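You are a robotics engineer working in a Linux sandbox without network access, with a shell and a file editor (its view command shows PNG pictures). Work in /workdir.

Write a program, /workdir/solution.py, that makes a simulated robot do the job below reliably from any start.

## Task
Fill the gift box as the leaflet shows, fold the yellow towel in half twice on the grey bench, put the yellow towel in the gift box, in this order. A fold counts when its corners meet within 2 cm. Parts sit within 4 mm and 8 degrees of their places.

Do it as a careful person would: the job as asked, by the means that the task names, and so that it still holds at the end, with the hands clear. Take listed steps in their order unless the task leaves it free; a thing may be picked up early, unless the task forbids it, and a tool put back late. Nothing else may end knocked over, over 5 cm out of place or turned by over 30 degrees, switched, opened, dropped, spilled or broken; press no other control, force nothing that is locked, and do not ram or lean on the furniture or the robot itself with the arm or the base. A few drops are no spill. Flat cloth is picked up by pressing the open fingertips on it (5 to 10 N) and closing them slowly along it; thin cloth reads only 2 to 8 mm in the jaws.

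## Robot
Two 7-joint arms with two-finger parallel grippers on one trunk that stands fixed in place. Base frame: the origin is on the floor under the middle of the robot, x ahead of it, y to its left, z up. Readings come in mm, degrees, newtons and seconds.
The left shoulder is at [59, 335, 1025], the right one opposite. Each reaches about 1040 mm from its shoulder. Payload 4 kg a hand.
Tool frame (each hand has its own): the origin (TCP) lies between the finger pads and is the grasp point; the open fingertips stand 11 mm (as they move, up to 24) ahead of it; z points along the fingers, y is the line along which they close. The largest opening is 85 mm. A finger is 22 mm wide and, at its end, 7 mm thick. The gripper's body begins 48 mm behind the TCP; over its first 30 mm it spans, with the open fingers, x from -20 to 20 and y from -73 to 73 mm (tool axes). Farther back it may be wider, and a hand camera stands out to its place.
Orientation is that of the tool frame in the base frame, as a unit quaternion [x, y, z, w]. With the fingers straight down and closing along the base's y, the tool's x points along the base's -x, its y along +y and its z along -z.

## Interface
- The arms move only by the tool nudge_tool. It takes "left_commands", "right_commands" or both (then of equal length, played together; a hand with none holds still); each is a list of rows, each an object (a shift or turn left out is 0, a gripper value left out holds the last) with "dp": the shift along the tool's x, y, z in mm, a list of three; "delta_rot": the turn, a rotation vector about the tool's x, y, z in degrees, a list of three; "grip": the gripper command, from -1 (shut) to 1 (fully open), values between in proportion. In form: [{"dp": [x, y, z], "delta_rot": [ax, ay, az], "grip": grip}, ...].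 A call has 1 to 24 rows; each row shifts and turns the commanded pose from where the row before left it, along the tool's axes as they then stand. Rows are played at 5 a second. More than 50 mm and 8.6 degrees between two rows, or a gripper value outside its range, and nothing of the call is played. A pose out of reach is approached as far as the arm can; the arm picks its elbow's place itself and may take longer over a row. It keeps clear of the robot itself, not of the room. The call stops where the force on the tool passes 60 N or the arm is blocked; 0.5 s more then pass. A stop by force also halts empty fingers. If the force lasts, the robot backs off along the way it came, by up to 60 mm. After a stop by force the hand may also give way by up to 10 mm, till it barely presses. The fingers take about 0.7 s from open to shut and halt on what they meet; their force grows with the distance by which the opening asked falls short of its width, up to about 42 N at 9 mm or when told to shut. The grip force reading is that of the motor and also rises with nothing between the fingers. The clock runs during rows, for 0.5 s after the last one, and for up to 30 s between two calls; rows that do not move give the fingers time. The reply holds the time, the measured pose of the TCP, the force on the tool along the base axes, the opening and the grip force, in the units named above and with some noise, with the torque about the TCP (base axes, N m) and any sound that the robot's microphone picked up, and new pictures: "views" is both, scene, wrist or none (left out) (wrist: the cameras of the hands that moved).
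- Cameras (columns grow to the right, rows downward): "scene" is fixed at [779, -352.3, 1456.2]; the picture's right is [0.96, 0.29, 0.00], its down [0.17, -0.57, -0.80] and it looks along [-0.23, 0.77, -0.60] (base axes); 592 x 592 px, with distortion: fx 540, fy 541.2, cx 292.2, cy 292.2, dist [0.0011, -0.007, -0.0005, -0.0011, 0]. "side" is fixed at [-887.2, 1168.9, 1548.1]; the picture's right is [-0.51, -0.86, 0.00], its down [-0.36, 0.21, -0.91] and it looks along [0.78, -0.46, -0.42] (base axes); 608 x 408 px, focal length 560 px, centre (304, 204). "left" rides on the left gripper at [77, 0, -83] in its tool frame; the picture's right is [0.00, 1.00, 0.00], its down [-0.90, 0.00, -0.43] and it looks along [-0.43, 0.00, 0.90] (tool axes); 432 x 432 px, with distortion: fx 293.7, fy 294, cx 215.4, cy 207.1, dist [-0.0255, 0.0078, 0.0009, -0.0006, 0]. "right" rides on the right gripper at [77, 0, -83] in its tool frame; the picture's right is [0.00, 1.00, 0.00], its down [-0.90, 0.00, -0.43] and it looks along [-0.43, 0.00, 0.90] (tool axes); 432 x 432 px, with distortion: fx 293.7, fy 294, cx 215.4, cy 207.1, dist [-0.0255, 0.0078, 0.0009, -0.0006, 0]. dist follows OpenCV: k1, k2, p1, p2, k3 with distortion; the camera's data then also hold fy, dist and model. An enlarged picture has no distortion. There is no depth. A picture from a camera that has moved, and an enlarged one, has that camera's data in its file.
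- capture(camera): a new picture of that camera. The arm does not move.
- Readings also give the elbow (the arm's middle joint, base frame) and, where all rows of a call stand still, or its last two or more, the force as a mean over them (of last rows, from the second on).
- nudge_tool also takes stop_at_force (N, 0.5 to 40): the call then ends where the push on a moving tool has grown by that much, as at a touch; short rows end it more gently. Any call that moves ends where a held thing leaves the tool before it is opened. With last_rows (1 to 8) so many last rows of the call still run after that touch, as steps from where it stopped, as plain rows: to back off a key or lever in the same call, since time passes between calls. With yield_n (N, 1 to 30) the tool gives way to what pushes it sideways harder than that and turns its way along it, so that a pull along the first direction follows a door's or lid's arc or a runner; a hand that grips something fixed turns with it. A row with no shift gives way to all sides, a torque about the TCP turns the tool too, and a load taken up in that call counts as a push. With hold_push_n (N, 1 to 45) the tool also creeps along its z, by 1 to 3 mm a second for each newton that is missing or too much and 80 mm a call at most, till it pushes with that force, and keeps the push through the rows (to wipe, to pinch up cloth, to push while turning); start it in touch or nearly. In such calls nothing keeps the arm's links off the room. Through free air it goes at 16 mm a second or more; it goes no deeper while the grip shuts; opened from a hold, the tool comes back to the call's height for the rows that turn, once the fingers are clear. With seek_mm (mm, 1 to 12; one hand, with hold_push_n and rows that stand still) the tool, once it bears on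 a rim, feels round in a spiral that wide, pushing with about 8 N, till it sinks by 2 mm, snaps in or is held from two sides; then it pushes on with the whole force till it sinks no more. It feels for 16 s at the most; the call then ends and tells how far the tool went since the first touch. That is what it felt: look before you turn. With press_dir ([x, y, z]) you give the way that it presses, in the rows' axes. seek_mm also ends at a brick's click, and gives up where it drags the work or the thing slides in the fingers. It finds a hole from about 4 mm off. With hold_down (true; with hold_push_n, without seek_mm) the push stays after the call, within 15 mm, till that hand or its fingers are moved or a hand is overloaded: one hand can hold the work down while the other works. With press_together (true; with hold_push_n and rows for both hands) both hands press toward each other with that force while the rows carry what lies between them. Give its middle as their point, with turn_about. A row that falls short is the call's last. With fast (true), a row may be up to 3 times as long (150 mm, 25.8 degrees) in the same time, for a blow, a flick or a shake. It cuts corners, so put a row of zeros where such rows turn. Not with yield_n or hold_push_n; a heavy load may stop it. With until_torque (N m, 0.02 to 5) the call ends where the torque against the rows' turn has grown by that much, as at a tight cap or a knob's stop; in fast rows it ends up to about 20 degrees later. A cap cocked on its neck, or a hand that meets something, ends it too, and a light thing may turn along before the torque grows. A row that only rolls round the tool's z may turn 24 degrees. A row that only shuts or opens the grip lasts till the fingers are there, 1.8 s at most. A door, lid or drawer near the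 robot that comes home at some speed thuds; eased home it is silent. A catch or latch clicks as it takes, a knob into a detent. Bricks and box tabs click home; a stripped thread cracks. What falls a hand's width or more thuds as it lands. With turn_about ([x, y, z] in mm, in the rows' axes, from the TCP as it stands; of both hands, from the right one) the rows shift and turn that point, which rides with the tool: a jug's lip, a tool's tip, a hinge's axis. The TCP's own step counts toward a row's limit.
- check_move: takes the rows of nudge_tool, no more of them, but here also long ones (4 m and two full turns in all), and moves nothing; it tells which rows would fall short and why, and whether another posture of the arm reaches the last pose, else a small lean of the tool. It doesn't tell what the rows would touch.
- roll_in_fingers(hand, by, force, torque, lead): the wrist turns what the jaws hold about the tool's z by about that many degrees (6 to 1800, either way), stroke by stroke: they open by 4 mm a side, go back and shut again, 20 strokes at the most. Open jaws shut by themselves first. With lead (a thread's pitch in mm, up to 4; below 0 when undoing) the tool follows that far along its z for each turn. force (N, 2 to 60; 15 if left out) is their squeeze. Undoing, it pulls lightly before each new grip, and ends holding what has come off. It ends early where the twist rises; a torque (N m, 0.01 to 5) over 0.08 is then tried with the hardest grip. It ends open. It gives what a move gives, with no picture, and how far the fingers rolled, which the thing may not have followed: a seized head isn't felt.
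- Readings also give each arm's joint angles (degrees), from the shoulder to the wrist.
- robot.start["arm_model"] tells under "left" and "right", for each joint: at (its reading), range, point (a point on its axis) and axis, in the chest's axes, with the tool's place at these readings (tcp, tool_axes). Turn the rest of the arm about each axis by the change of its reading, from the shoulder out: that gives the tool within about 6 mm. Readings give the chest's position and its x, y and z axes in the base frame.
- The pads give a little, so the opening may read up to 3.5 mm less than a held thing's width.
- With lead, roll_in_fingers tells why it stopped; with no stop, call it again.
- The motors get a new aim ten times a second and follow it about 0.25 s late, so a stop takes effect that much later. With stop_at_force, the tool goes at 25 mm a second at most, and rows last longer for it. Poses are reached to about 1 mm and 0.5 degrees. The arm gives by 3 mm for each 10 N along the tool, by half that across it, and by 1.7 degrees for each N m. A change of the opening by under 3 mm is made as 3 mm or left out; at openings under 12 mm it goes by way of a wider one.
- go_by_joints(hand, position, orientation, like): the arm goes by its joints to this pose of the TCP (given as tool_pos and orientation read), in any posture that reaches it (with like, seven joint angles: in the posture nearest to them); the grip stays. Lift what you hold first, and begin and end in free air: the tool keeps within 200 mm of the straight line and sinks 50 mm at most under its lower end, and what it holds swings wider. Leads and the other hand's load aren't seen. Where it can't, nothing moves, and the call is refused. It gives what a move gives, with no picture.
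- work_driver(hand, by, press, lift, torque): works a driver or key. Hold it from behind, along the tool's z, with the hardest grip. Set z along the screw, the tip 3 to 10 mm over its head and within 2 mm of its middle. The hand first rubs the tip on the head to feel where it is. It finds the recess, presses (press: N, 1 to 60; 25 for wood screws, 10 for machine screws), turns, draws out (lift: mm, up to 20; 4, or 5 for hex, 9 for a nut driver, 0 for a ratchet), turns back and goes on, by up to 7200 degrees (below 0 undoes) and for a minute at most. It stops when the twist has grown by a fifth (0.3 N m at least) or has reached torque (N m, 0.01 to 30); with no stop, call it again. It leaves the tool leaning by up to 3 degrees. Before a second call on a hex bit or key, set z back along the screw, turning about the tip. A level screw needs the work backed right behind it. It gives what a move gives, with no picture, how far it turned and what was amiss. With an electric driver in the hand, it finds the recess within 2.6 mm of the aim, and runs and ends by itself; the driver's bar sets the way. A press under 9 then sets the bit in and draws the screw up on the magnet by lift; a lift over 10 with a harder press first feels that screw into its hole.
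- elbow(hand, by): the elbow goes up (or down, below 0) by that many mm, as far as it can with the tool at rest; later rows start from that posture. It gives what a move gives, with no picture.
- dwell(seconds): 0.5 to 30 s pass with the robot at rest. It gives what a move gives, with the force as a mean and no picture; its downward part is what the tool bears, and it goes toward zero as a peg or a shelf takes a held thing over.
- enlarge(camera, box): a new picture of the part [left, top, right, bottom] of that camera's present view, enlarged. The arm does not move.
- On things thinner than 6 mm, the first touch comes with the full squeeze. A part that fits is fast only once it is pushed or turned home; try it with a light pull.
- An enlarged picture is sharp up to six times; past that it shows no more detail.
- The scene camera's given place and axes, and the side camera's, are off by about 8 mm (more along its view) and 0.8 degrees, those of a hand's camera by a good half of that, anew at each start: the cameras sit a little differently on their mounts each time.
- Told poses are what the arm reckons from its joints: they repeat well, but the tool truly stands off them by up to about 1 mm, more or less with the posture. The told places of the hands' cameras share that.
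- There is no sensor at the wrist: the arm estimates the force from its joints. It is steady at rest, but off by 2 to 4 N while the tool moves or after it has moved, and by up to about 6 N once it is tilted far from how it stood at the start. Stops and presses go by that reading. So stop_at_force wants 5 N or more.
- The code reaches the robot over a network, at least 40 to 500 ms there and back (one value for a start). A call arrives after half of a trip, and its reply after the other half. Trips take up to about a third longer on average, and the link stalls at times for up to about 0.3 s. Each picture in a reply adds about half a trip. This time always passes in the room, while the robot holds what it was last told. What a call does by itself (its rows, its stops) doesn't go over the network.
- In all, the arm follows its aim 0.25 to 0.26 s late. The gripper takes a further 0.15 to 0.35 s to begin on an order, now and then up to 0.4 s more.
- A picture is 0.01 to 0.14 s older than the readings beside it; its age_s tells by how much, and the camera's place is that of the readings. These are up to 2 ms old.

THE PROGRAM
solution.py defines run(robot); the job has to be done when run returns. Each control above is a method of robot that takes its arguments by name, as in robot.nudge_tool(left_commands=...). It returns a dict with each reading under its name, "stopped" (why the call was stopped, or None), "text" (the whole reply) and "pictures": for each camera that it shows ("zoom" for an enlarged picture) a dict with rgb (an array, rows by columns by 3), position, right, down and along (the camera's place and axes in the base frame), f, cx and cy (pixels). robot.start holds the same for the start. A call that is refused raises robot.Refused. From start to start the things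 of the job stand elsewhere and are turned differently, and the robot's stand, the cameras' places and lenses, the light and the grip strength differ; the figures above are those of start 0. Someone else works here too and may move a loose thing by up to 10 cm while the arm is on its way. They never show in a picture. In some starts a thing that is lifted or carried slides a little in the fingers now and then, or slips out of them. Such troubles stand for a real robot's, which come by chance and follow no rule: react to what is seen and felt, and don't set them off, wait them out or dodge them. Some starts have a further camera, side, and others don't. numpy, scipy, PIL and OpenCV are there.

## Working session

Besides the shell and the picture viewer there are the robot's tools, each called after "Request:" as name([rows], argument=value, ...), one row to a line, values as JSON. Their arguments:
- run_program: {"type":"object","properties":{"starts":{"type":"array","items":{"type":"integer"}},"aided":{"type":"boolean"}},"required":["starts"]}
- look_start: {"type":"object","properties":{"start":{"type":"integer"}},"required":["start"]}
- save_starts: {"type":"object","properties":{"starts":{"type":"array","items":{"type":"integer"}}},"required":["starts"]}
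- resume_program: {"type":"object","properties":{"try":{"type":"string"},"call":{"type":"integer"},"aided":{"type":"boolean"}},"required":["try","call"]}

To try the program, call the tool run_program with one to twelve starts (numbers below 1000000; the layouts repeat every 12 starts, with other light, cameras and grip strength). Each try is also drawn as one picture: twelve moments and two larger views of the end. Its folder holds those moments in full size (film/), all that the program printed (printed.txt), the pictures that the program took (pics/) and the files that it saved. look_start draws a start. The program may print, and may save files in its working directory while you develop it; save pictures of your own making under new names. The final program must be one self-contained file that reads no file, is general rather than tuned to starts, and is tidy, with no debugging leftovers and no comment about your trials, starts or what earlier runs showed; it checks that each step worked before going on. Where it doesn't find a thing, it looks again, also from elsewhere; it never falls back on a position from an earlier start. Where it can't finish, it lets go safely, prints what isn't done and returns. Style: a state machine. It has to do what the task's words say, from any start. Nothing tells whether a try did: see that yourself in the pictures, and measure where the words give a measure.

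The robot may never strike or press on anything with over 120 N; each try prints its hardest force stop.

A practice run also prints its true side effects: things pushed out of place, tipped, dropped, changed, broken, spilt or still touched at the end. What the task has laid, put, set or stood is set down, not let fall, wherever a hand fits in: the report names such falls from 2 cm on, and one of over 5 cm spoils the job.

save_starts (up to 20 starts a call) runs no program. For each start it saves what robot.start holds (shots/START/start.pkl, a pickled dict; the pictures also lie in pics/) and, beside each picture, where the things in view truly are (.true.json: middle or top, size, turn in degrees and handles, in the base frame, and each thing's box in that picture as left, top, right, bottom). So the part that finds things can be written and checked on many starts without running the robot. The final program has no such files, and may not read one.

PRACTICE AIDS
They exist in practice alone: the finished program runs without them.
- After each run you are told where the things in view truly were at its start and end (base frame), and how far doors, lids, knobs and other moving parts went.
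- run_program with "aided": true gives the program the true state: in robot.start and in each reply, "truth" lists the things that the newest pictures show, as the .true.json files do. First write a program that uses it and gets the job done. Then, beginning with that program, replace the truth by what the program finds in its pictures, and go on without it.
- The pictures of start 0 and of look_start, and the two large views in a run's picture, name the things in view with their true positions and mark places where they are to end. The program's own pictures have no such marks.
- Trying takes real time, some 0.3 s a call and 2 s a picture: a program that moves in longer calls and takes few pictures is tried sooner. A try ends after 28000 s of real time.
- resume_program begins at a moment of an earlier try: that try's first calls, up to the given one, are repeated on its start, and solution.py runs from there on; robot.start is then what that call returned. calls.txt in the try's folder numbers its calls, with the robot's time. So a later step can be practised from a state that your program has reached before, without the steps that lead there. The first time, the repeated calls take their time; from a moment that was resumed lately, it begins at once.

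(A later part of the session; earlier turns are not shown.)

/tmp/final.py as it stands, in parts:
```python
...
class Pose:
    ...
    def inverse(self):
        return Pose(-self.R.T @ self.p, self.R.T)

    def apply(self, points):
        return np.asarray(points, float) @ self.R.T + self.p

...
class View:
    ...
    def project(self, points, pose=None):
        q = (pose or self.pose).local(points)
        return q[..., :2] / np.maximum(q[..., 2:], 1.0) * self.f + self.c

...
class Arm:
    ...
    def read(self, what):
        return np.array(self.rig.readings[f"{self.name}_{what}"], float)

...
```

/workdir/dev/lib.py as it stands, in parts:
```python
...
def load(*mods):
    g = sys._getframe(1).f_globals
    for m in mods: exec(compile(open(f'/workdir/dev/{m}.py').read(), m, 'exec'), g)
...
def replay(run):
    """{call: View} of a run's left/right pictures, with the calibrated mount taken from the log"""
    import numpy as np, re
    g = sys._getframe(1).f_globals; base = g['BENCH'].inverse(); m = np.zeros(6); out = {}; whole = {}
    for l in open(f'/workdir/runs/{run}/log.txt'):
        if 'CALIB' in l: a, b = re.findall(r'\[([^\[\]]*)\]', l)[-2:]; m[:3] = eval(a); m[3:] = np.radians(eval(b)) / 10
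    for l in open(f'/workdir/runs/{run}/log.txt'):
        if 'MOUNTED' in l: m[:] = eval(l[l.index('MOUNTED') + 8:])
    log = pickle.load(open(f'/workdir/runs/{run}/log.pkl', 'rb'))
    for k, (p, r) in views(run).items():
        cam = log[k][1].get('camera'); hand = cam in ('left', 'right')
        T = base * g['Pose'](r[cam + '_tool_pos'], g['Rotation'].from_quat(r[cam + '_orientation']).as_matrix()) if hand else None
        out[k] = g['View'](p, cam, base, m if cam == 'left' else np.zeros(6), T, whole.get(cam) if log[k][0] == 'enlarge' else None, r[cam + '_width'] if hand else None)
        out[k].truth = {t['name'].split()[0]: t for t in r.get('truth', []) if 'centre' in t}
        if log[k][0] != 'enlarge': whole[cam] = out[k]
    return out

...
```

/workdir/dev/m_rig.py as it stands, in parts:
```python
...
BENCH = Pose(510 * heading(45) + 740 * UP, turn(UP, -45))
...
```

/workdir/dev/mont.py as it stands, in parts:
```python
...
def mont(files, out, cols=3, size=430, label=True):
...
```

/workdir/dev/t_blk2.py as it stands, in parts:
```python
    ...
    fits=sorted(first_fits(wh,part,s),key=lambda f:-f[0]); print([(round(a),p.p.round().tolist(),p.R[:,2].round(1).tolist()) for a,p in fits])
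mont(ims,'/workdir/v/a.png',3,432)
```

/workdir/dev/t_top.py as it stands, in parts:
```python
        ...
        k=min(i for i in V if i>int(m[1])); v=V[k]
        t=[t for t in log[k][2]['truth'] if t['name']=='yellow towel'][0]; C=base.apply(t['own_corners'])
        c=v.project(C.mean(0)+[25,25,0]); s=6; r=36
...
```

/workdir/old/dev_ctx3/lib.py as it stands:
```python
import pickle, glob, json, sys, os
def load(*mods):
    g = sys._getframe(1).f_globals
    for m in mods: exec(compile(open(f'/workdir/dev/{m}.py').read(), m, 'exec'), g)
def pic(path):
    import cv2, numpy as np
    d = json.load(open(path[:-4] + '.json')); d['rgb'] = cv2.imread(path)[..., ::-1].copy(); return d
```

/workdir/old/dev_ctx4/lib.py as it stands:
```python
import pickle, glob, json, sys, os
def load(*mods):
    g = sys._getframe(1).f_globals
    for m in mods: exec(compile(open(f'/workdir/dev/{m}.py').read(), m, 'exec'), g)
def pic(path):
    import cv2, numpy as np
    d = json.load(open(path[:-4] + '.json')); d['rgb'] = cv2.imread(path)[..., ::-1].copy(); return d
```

```bash
cd /workdir/dev; diff /tmp/m_cloth_049.py m_cloth.py | cut -c1-200; for r in 049_start111 051_start121; do grep -B7 -A4 'GAP2' /workdir/runs/$r/log.txt | grep '  \. \|LOW' | cut -c1-230; done
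```

```text
8c8
< HEM_SHIFT, EDGE_SHORT = 10.0, 9.0
---
> HEM_SHIFT, EDGE_SHORT = 11.0, 8.0
362c362
<         for i, way in enumerate(([(190, 160, -15, 55), (160, 135, -10, 45), (120, 100, 0, 35)], [(75, 55, 0, 25)], [(45, 32, 0, 20)], [(27, 22, 0, 15)])):
---
>         for i, way in enumerate(([(190, 160, -15, 55), (160, 135, -10, 45), (120, 108, 0, 35)], [(75, 66, 0, 25)], [(45, 40, 0, 20)], [(27, 22, 0, 15)])):
388,391c388,393
<         def path(arm, turns, span):
<             r = (middle - edges[arm]) @ way
<             arc = [(45, 25), (80, 70), (r, r - 38), (r + 45, 72), (2 * r - 33, 36)]
<             return [touching(arm, edges[arm] + d * way + z * UP, axes(*pair), inward, span) for (d, z), pair in zip(arc, turns)]
---
>         def on_arc(arm, step):
>             """A grip that reads thin holds the flap nearer its edge, and has to go farther."""
>             r, more = (middle - edges[arm]) @ way, np.interp(arm.width, [4.2, 5.4], [12, 0])
>             d, z = [(45, 25), (80, 70), (r, r - 38), (r + 45 + more / 2, 72 + more / 2), (2 * r - 33 + more, 36)][step]
>             turns = [(5, 25), (0, 30), (5, 33), (10 + shy, 32), (15 + shy, 30)] if arm is right else [(5, 0)] + [(0, 0)] * 4
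>             return touching(arm, edges[arm] + d * way + z * UP, axes(*turns[step]), inward, 716 if arm is right else 708)
397,399c399,402
<         self.rig.go({left: path(left, [(5, 0)] + [(0, 0)] * 4, 708),
<                      right: path(right, [(5, 25), (0, 30), (5, 33), (10 + shy, 32), (15 + shy, 30)], 716)}, speed=100.0)
<         self.holding(left, right)
---
>         for steps in ((0, 1, 2), (3,), (4,), (4,)):
>             self.rig.go({arm: [on_arc(arm, step) for step in steps] for arm in (left, right)}, speed=100.0)
>             note('ARC', left.width, right.width, cs(self.rig))  #D
>             self.holding(left, right)
[394 588.7]   . nudge  l[428.3, 603.6, 795.2] w6.9 F[-1.7, -4.0, -0.8] J[-46, 40, -13, 102, 13, 40, -23] r[320.6, 465.4, 792.3] w6.9 F[1.3, 1.5, -1.1] J[80, 68, 27, 51, -48, 36, 9]   (23s)
[394 588.7] LOW [-124.0, 220.0, 31.0] [-109.0, 47.0, 27.0] [[-105,36,43],[-105,37,25],[-142,32,3],[-153,36,7]]
[395 590.7]   . nudge  l[394.8, 632.5, 800.0] w55.4 F[1.0, -1.0, -0.8] J[-51, 39, -13, 103, 13, 40, -18] r[285.7, 494.7, 797.1] w55.1 F[-0.1, 1.1, -1.6] J[83, 71, 30, 44, -45, 40, 0]   (10s)
[396 592.7]   . nudge  l[395.8, 633.5, 894.1] w55.4 F[0.4, 0.2, -0.8] J[-53, 30, -16, 98, 10, 54, -14] r[279.9, 465.1, 883.0] w55.1 F[0.2, 2.0, -1.5] J[85, 60, 31, 52, -44, 43, 2]   (3s)
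[397 596.9]   . nudge  r[397.3, -170.1, 997.5] w55.1 F[0.3, 0.0, -1.1] J[68, 16, 54, 104, -14, 68, 21]   (5s)
[398 598.7]   . nudge  l[370.3, 483.8, 1064.9] w85.1 F[0.4, -0.6, -1.5] J[-45, -6, -22, 111, 5, 58, -24]   (2s)
[399 598.7]   . captu {'camera': 'left'}    (2s)
[419 622.9]   . nudge  l[501.4, 550.5, 800.2] w7.6 F[0.4, 0.5, -0.5] J[-20, 42, 10, 96, -10, 44, -10] r[385.4, 421.1, 801.9] w5.0 F[2.0, -0.4, 2.3] J[79, 66, 37, 57, -60, 39, 17]   (11s)
[420 623.7]   . nudge  l[502.4, 550.5, 799.9] w7.6 F[-1.0, 1.6, -0.3] J[-20, 42, 10, 96, -10, 43, -10] r[385.9, 421.0, 802.3] w5.0 F[2.0, -0.1, 2.3] J[79, 66, 36, 57, -60, 39, 18]   (6s)
[420 623.7] LOW [-34.0, 234.0, 36.0] [-31.0, 63.0, 37.0] [[-29,55,34],[-25,51,55],[-68,57,8],[-59,52,3]]
[421 625.9]   . nudge  l[470.2, 581.0, 805.1] w55.4 F[1.5, 0.9, 0.1] J[-25, 40, 10, 98, -9, 43, -5] r[353.3, 452.9, 806.4] w54.8 F[1.0, -0.4, 1.3] J[83, 69, 41, 51, -58, 42, 9]   (10s)
[422 627.3]   . nudge  l[470.4, 581.5, 900.3] w55.4 F[-0.6, 0.3, -0.2] J[-24, 32, 12, 92, -7, 57, -7] r[344.0, 424.2, 893.0] w54.8 F[1.5, -0.9, 1.7] J[85, 59, 43, 58, -56, 46, 10]   (2s)
[423 630.8]   . nudge  r[397.0, -170.3, 1000.5] w54.8 F[0.9, 0.1, 0.7] J[76, 19, 68, 104, -19, 70, 27]   (4s)
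[424 632.6]   . nudge  l[433.9, 421.7, 1065.6] w85.1 F[-0.4, 2.8, 0.5] J[3, 0, 8, 105, 13, 61, -46]   (2s)
[425 632.6]   . captu {'camera': 'left'}    (1s)
```

```bash
cd /workdir/dev; cat > rounds <<'E'
#!/bin/bash
for d in $(ls -d /workdir/runs/$1); do echo -n "== ${d: -3}"; grep 'STATE\|TAUT\|PINCH\|TROUBLE' $d/log.txt | sed -n '/find_lane/,/fold_once/p' | awk '{ if ($3=="STATE") {if ($4=="take_ends") printf " | %s", $1; if ($4=="fold_once") printf " OK"} else if ($3=="TAUT") printf " T%d", $5; else if ($3=="PINCH") {c=$0; match(c,/ c[0-9]\[/); printf " %s%s", substr($4,1,1), substr(c,RSTART+2,1)} else printf " !"}'; echo; done
E
chmod +x rounds; ./rounds '051_*'; ./rounds '049_*'; ./lo 051_start125 305 335 230 | grep -v PINCH; ./lo 051_start127 325 420 230 | grep 'TIPS\|NEAR\|TAUT'
```

```text
== 120 | [338 l2 r0 T453 l3 T229 OK
== 121 | [335 l2 r0 T450 l3 T230 OK
== 122 | [329 l2 r0 T451 l3 T241 OK
== 123 | [274 l3 ! | [297 l0 r2 T454 | [328 l1 r3 T456 | [361 l3 r1 T454 l2 T225 T225 T225 | [408 l1 ! | [430 l3 r2 T454 | [463 l2 r0 T455 l1 T377 | [510 l0 r2 T439 | [541 l3 r1 T454 | [574 l2 ! | [596 l0 r2 T455 l1 T227 T227
== 124 | [411 l2 r0 T453 l3 T234 l2 r1 T237 OK
== 125 | [281 l2 ! | [289 l2 r0 T455 l3 T233 | [332 l1 r3 T457 | [365 l2 r0 T454 | [396 l1 r3 T298 | [428 l2 r0 T456 l3 T222 T222 T223 | [473 l1 r3 T457 | [506 l0 r2 T456 | [537 l2 r3 T450 l0
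== 126 | [307 l2 ! | [315 l2 r0 T449 l3 T224 T224 T223 OK
== 127 | [307 l2 r0 T456 l3 T219 T220 T220 | [353 l1 r3 T456 l2 r0 T451 l3 T226 T230 | [420 l2 r0 T454 | [451 l1 r3 T454 l2 r0 T452 | [506 l1 r0 T259 | [538 l1 r3 T451 l0 T196 T196 T196 | [584 l1 r3 T455 | [615 l2
== 128 | [320 l3 ! | [333 l0 r1 T454 l2 T246 OK
== 129 | [335 l3 r1 T454 l2 T242 OK
== 130 | [328 l3 r1 T452 l2 T234 OK
== 131 | [291 l3 r1 T457 l2 T243 OK
== 108 | [293 l2 r0 T432 | [327 l0 r2 T364 | [358 l3 r1 T455 | [389 l0 r2 T453 | [420 l1 r3 T379 l0 T225 T226 T227 OK
== 109 | [277 l2 ! | [290 l2 ! | [298 l3 r1 T455 l0 ! | [341 l0 r3 T414 l0 ! | [383 l3 r1 T339 | [415 l2 ! | [435 l1 r3 T456 l0 T243 OK
== 110 | [370 l2 r0 T454 l3 T234 OK
== 111 | [318 l3 r1 T456 l2 T240 OK
== 112 | [290 l2 r0 T456 l3 T218 T220 T220 OK
== 113 | [416 l2 ! | [424 l2 r0 T454 l1 r3 T450 l0 T236 | [490 l1 r3 T455 l0 T241 OK
== 114
== 115 | [294 l2 ! | [307 l2 r0 T456 | [339 l1 r3 T456 l2 r0 T453 | [394 l3 r1 T454 l2 T244 OK
== 116 | [551 l1 ! | [559 l0 r1 T377 | [590 l3 r1 T454 l0 r2 T455 | [646 l3 r1 T455 l2 T234 OK
== 117 | [362 l3 r1 T454 l2 T239 OK
== 118 | [318 l3 r2 T313 | [349 l3 r1 T454 | [380 l0 r2 T456 | [411 l1 r0 T378 | [440 l3 r3 T371 | [473 l2 r0 T456 | [504 l1 r3 T456 | [537 l0 r1 T457 l2 T242 OK
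== 119 | [293 l3 r1 T454 l2 T244 OK
[310 556.9] TAUT 367.9 455 None 2.8 4.5 [[168,39,451],[-142,28,234],[-295,62,433],[40,58,243]]
[316 571.9] TIPS (-83,68 f0.7 d321 c1[1,3,-1]) (101,75 f0.7 d191 c3[-1,2,-1])
[324 593.9] TAUT 190 233.2 stopped 3.8 4.5 [[164,40,448],[197,86,91],[-63,145,72],[-67,72,441]]
[332 613.4] NEAR None [[136,150,8],[168,66,3],[4,71,3],[-107,156,3]]
[332 613.4] TIPS (171,63 f0.3 d184 c1[-2,2,-1]) (-53,53 f1.2 d303 c2[56,18,-1]) (177,294 f1.3 d377 c0[-41,-144,4]) (-110,150 f2 d392 c3[2,6,-1]) (-77,303 f3.2 d470 c3[-31,-147,-1])
[327 482.7] TAUT 344.3 456.6 None 2.4 4.8 [[183,54,442],[2,42,414],[-269,67,375],[11,81,272]]
[333 496.2] TIPS (55,111 f0.5 d203 c3[1,4,-1])
[341 514.1] TAUT 206 219.1 stopped 3.6 4.3 [[177,53,442],[209,96,75],[-49,154,68],[-37,68,441]]
[343 516.8] TAUT 206 220.3 stopped 3.6 4.8 [[172,52,442],[203,114,77],[-58,162,71],[-43,68,442]]
[345 519.4] TAUT 206 220.7 stopped 3.6 4.8 [[166,52,442],[196,114,78],[-64,159,71],[-49,68,443]]
[353 535.1] NEAR None [[188,159,16],[187,51,3],[-19,126,3],[-75,167,27]]
[353 535.1] TIPS (187,49 f0.2 d178 c1[0,2,-1]) (-99,284 f0.9 d483 c3[25,-117,23]) (185,297 f2.8 d381 c0[3,-138,12])
[367 561.3] TIPS (45,94 f1 d265 c3[-2,1,-1])
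[374 579.8] TAUT 355 456.9 None 3.6 3.6 [[104,46,326],[-279,53,454],[-141,71,226],[186,51,443]]
[380 591.5] TIPS (-100,60 f0.2 d355 c2[1,2,-1]) (157,146 f1.8 d119 c0[1,3,-1])
[386 599.1] NEAR None [[151,135,3],[-216,282,49],[-98,62,3],[234,225,15]]
[396 628.3] TAUT 250.9 451.4 None 4 4.3 [[190,44,444],[-132,174,280],[-273,51,458],[69,87,241]]
[402 641.2] TIPS (-128,139 f1.1 d351 c1[-12,44,-1]) (119,92 f0.6 d179 c3[0,4,-1])
[410 661.2] TAUT 190 226.5 stopped 4.8 4.3 [[187,45,441],[79,88,100],[-45,99,67],[-37,73,441]]
[412 664] TAUT 190 230.9 stopped 4 4.3 [[182,45,441],[74,92,104],[-50,104,66],[-47,73,441]]
[420 680.4] NEAR None [[146,134,12],[49,97,8],[-59,54,3],[-76,145,4]]
[420 680.4] TIPS (-60,52 f0.2 d325 c2[1,2,-1]) (-63,298 f0.6 d470 c3[-13,-153,0]) (82,54 f0.7 d221 c1[-32,43,4]) (112,305 f2.4 d399 c0[34,-171,8]) (49,307 f3.2 d422 c0[97,-173,8]) (150,134 f10.2 d244 c0[-3,0,8])
```

```bash
cd /workdir/dev; cat > t_A.py <<'E'
from lib import *
import re
load('m_geo','m_kin','m_rig','d_exp','m_col','m_out','m_box','m_part','m_hand'); from mont import mont
ims=[]; base=BENCH.inverse(); kind=sys.argv[1]
for run in sys.argv[4:]:
    L=open(f'/workdir/runs/{run}/log.txt').read().split('\n'); V=replay(run); log=pickle.load(open(f'/workdir/runs/{run}/log.pkl','rb'))
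    L=[l for l in L if re.search(r'\] (TAUT|TIPS|NEAR |PINCH|TROUBLE)',l)]
    for i,l in enumerate(L[:-2]):
        if 'TAUT' in l and 'TAUT' not in L[i+1]:
            w=float(l.split()[4]); nx=L[i+1]
            if (kind=='A' and 'TIPS' in nx and w>430) or (kind=='B' and 'NEAR' in nx and w<285):
                k=int(nx[1:].split()[0]); v=V[max(j for j in V if j<=k)]; im=v.rgb[...,::-1].copy()
                ok=('PINCH' in L[i+2]) if kind=='A' else 'None' not in nx
                t=[t for t in log[k][2]['truth'] if t['name']=='yellow towel'][0]; C=base.apply(t['own_corners'])
                for j,p in enumerate(v.project(C)): cv2.putText(im,str(j),tuple(p.astype(int).tolist()),0,.6,(0,0,255),2); cv2.circle(im,tuple(p.astype(int).tolist()),3,(255,0,0),-1)
                cv2.putText(im,f'{run[-3:]}:{k} {"ok" if ok else "NO"} {w:.0f}',(3,20),0,.7,(0,255,0) if ok else (0,0,255),2); ims.append(im[:370])
mont(ims,'/workdir/v/a.png',int(sys.argv[2]),int(sys.argv[3]))
E
python3 t_A.py A 6 320 051_start123 051_start125 051_start127 051_start129 051_start120
```

```text
(no output)
```

View /workdir/v/a.png

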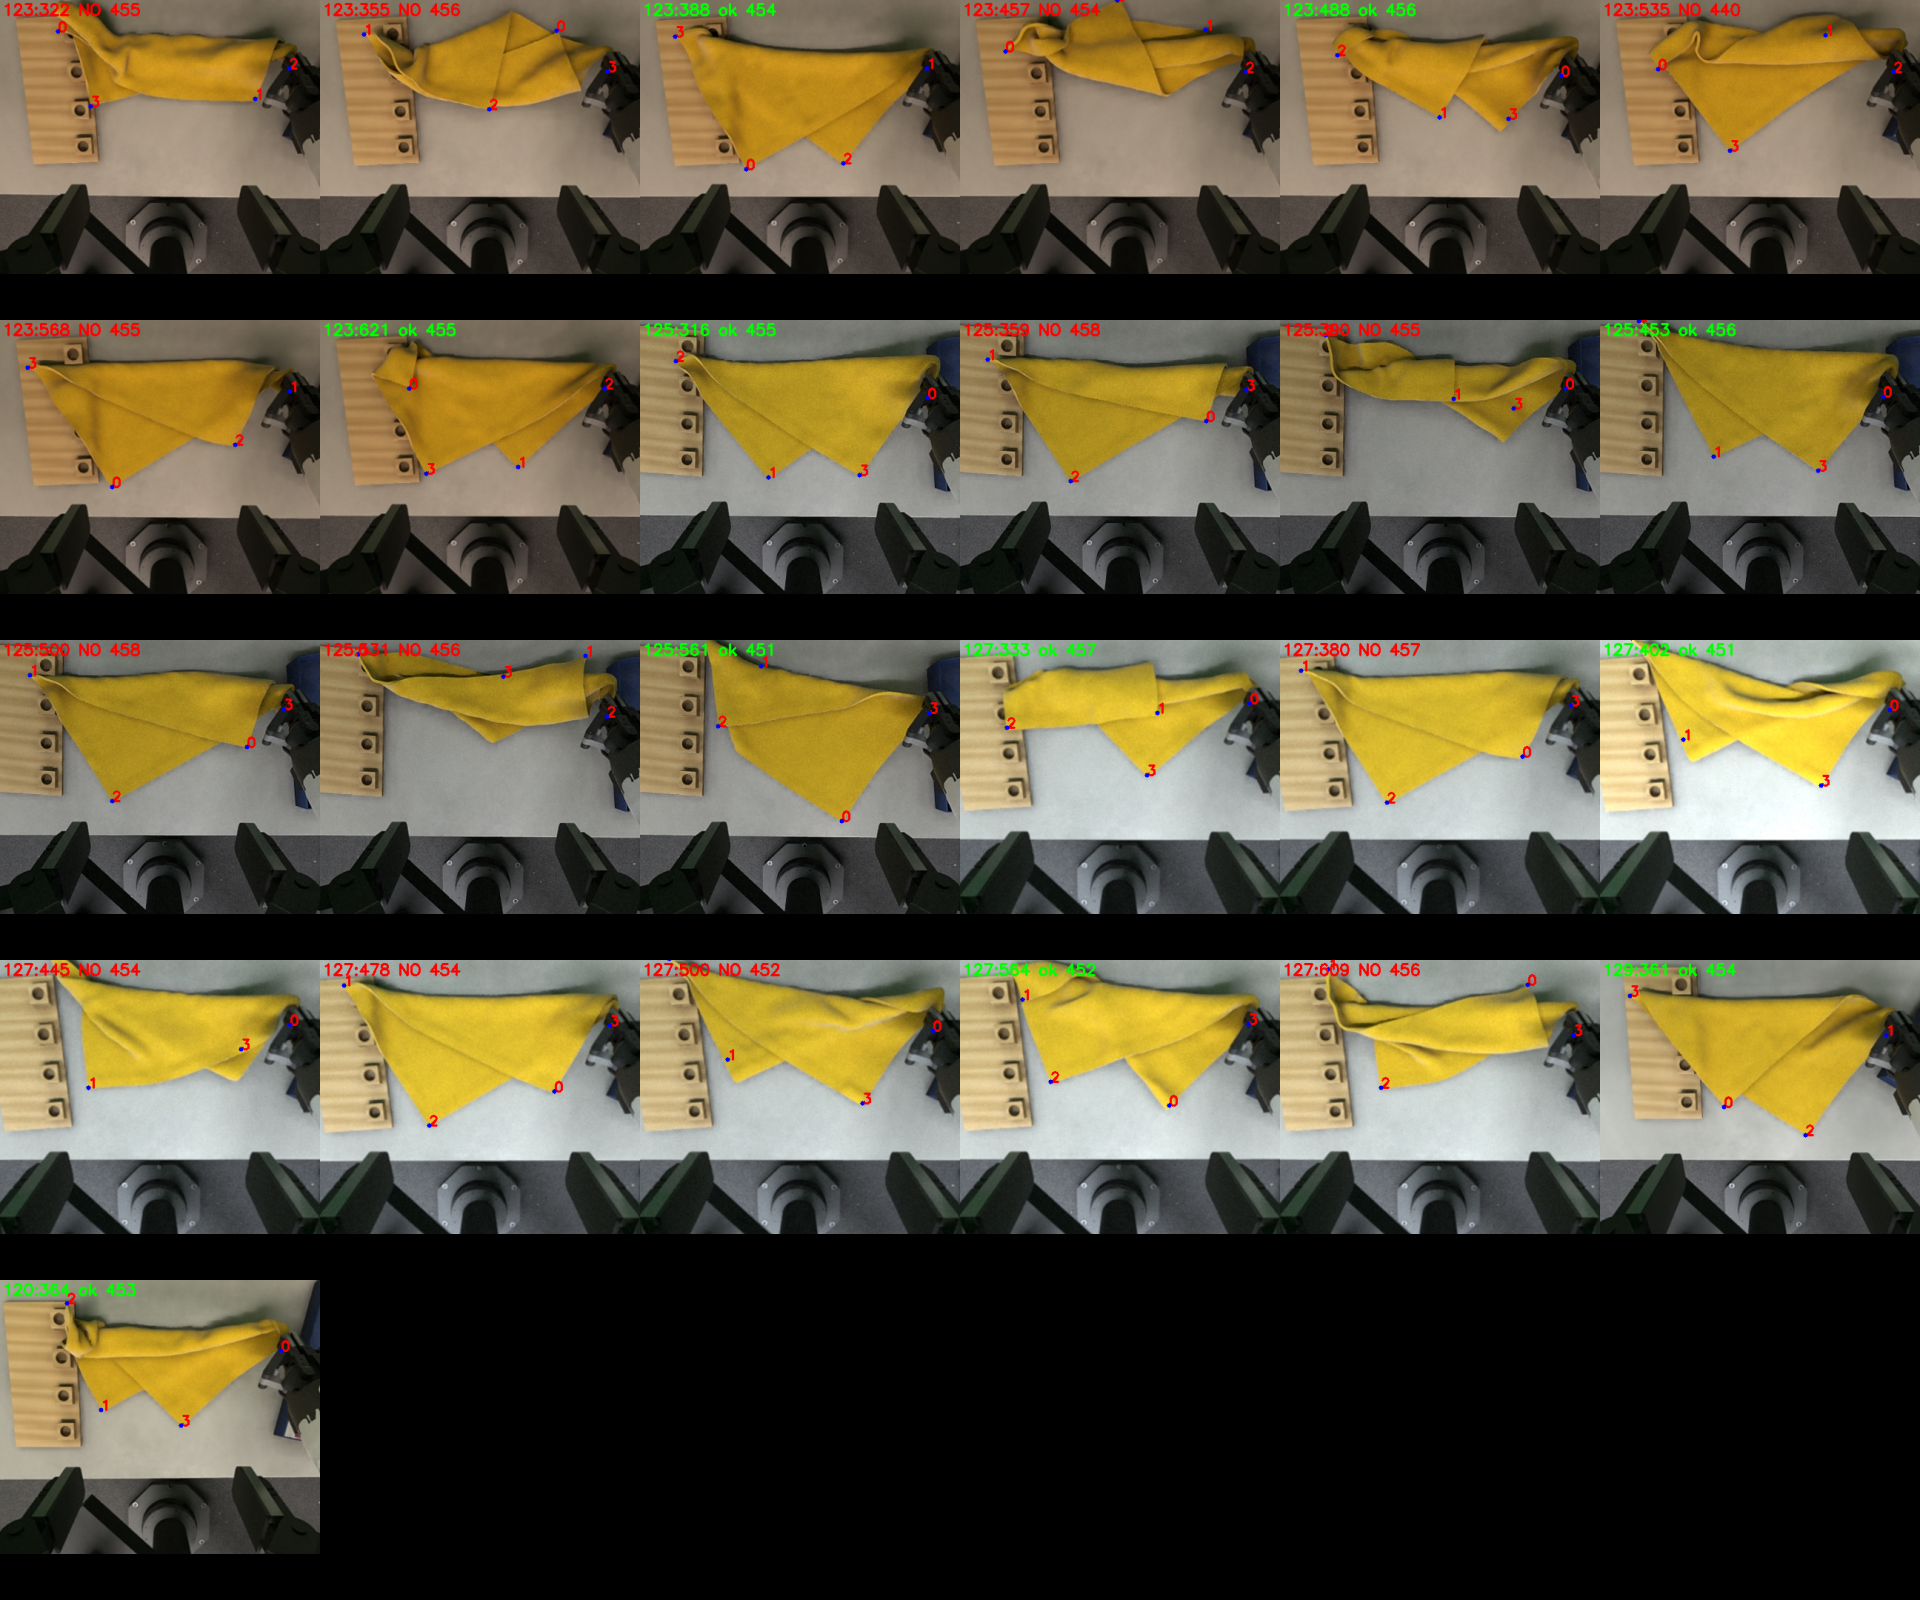

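```bash
cd /workdir/dev; python3 t_A.py B 6 320 051_start123 051_start125 051_start127 051_start124 051_start126 051_start120 051_start121 051_start128 049_start113 049_start112 049_start108
```

```text
(no output)
```

View /workdir/v/a.png

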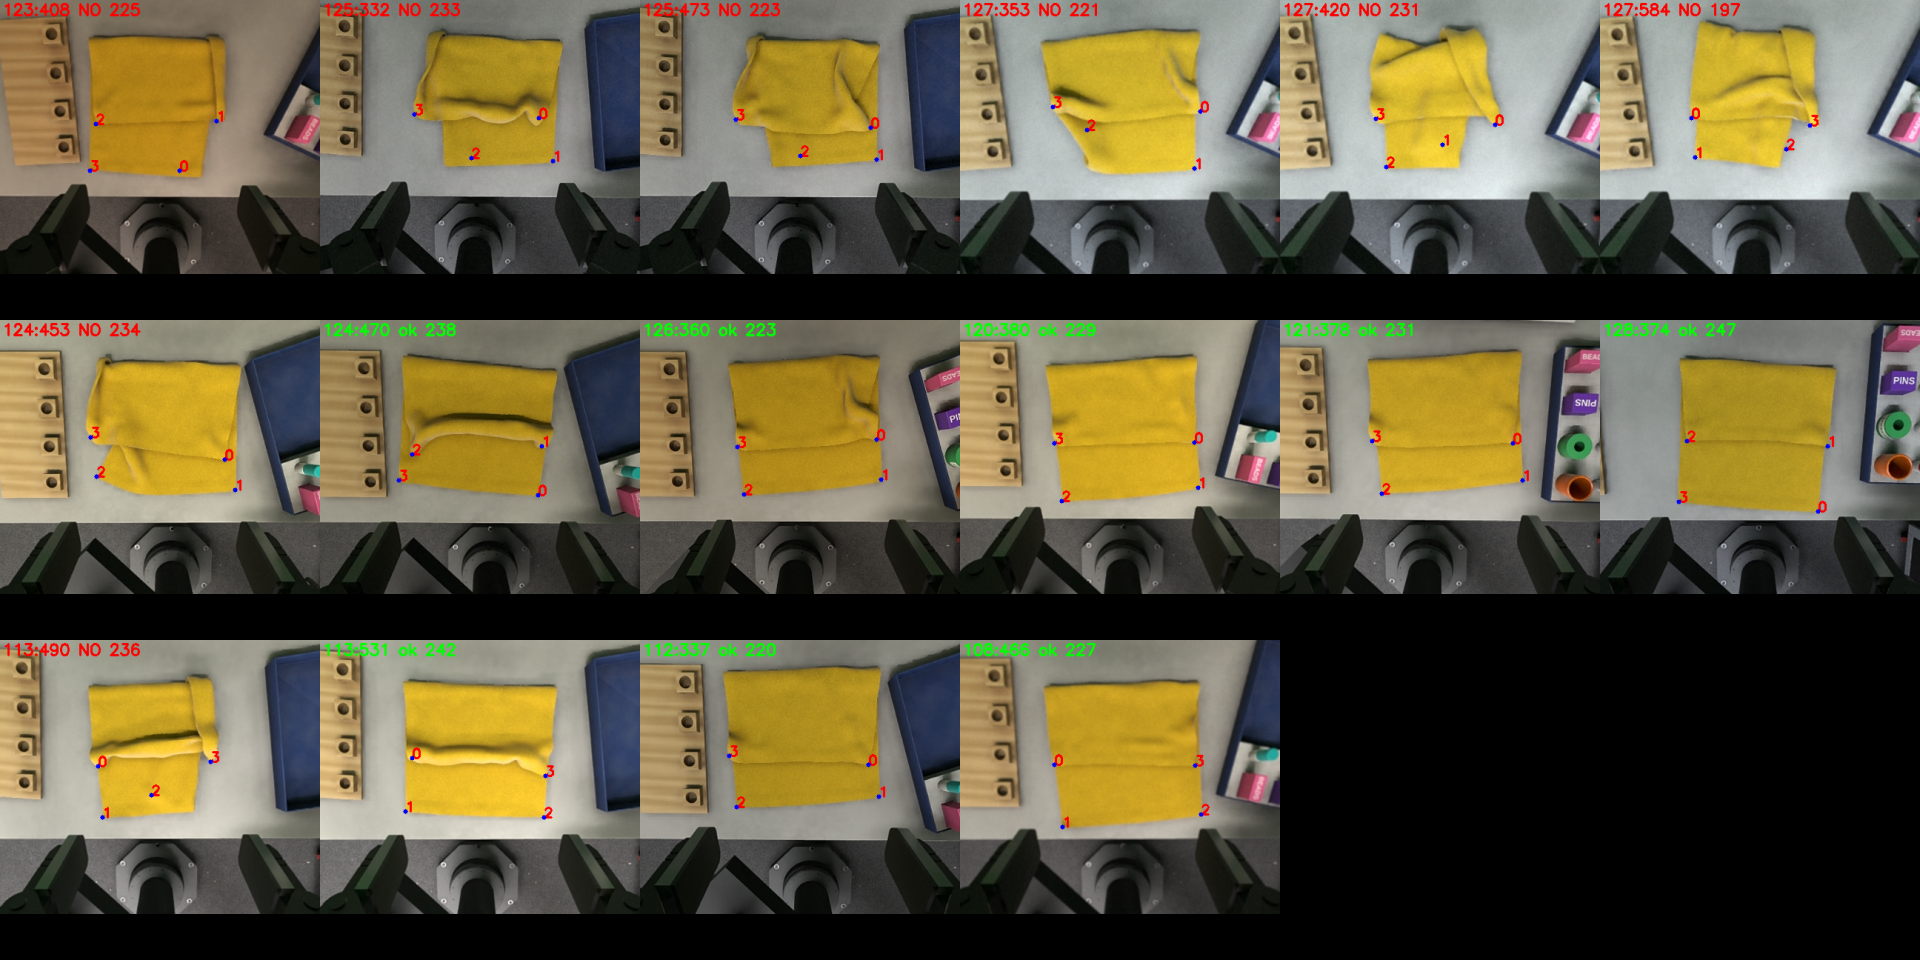

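```bash
cd /workdir/dev; grep -l 'fast' x*.py d_*.py ../old/* 2>/dev/null; cat d_towel.py; cat t_nc.py
```

```text
def _choose(self):
    if self.towel_in: return None
    p = self.packing; view = p.see_board(); p.board = Board().find([view]); p.leaflet = leaflet_obstacle(view)
    self.cloth = Cloth(self.rig, p.box, p.board, p.obstacles())
    return self.look_at_towel
Job.choose = Job.check_parts = _choose
REAL_LIMIT = 2000
import glob,re,numpy as np
for d in sorted(glob.glob('/workdir/runs/04[78]_*')):
    L=[l for l in open(d+'/log.txt').read().split('\n') if '  . ' not in l]
    out=[]
    for i,l in enumerate(L):
        if 'TAUT' in l and 'TAUT' not in L[i+1]:
            w=float(l.split()[4]); C=np.array(eval(l[l.index('[['):])); top=np.argsort(-C[:,2])[:2]; top=top[np.argsort(-C[top,0])]
            kind={(0,1):'L',(2,3):'L',(0,3):'S',(1,2):'S'}.get(tuple(sorted(top)),'D')+('' if C[top,2].min()>405 else '?')
            s=f"{kind}{w:.0f}"
            nxt=[x for x in L[i+1:i+4] if x.strip()]
            if 'TIPS' in nxt[0]:
                want={0:3,3:0,1:2,2:1}[top[0]]
                t=[m for m in re.findall(r'\((-?\d+),(-?\d+) f(\S+) d(\d+) c(\d)\[([^\]]*)\]',nxt[0]) if int(m[4])==want and np.linalg.norm(eval(m[5]))<20]
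                s+=':'+(f"({t[0][0]},{t[0][1]})" if t else '-')+('+' if 'PINCH' in nxt[1] else 'x')
            out.append(s)
    lane=[l.split()[3] for l in L if 'LANE' in l]
    print(d[-11:],lane[:1],' '.join(out))
```

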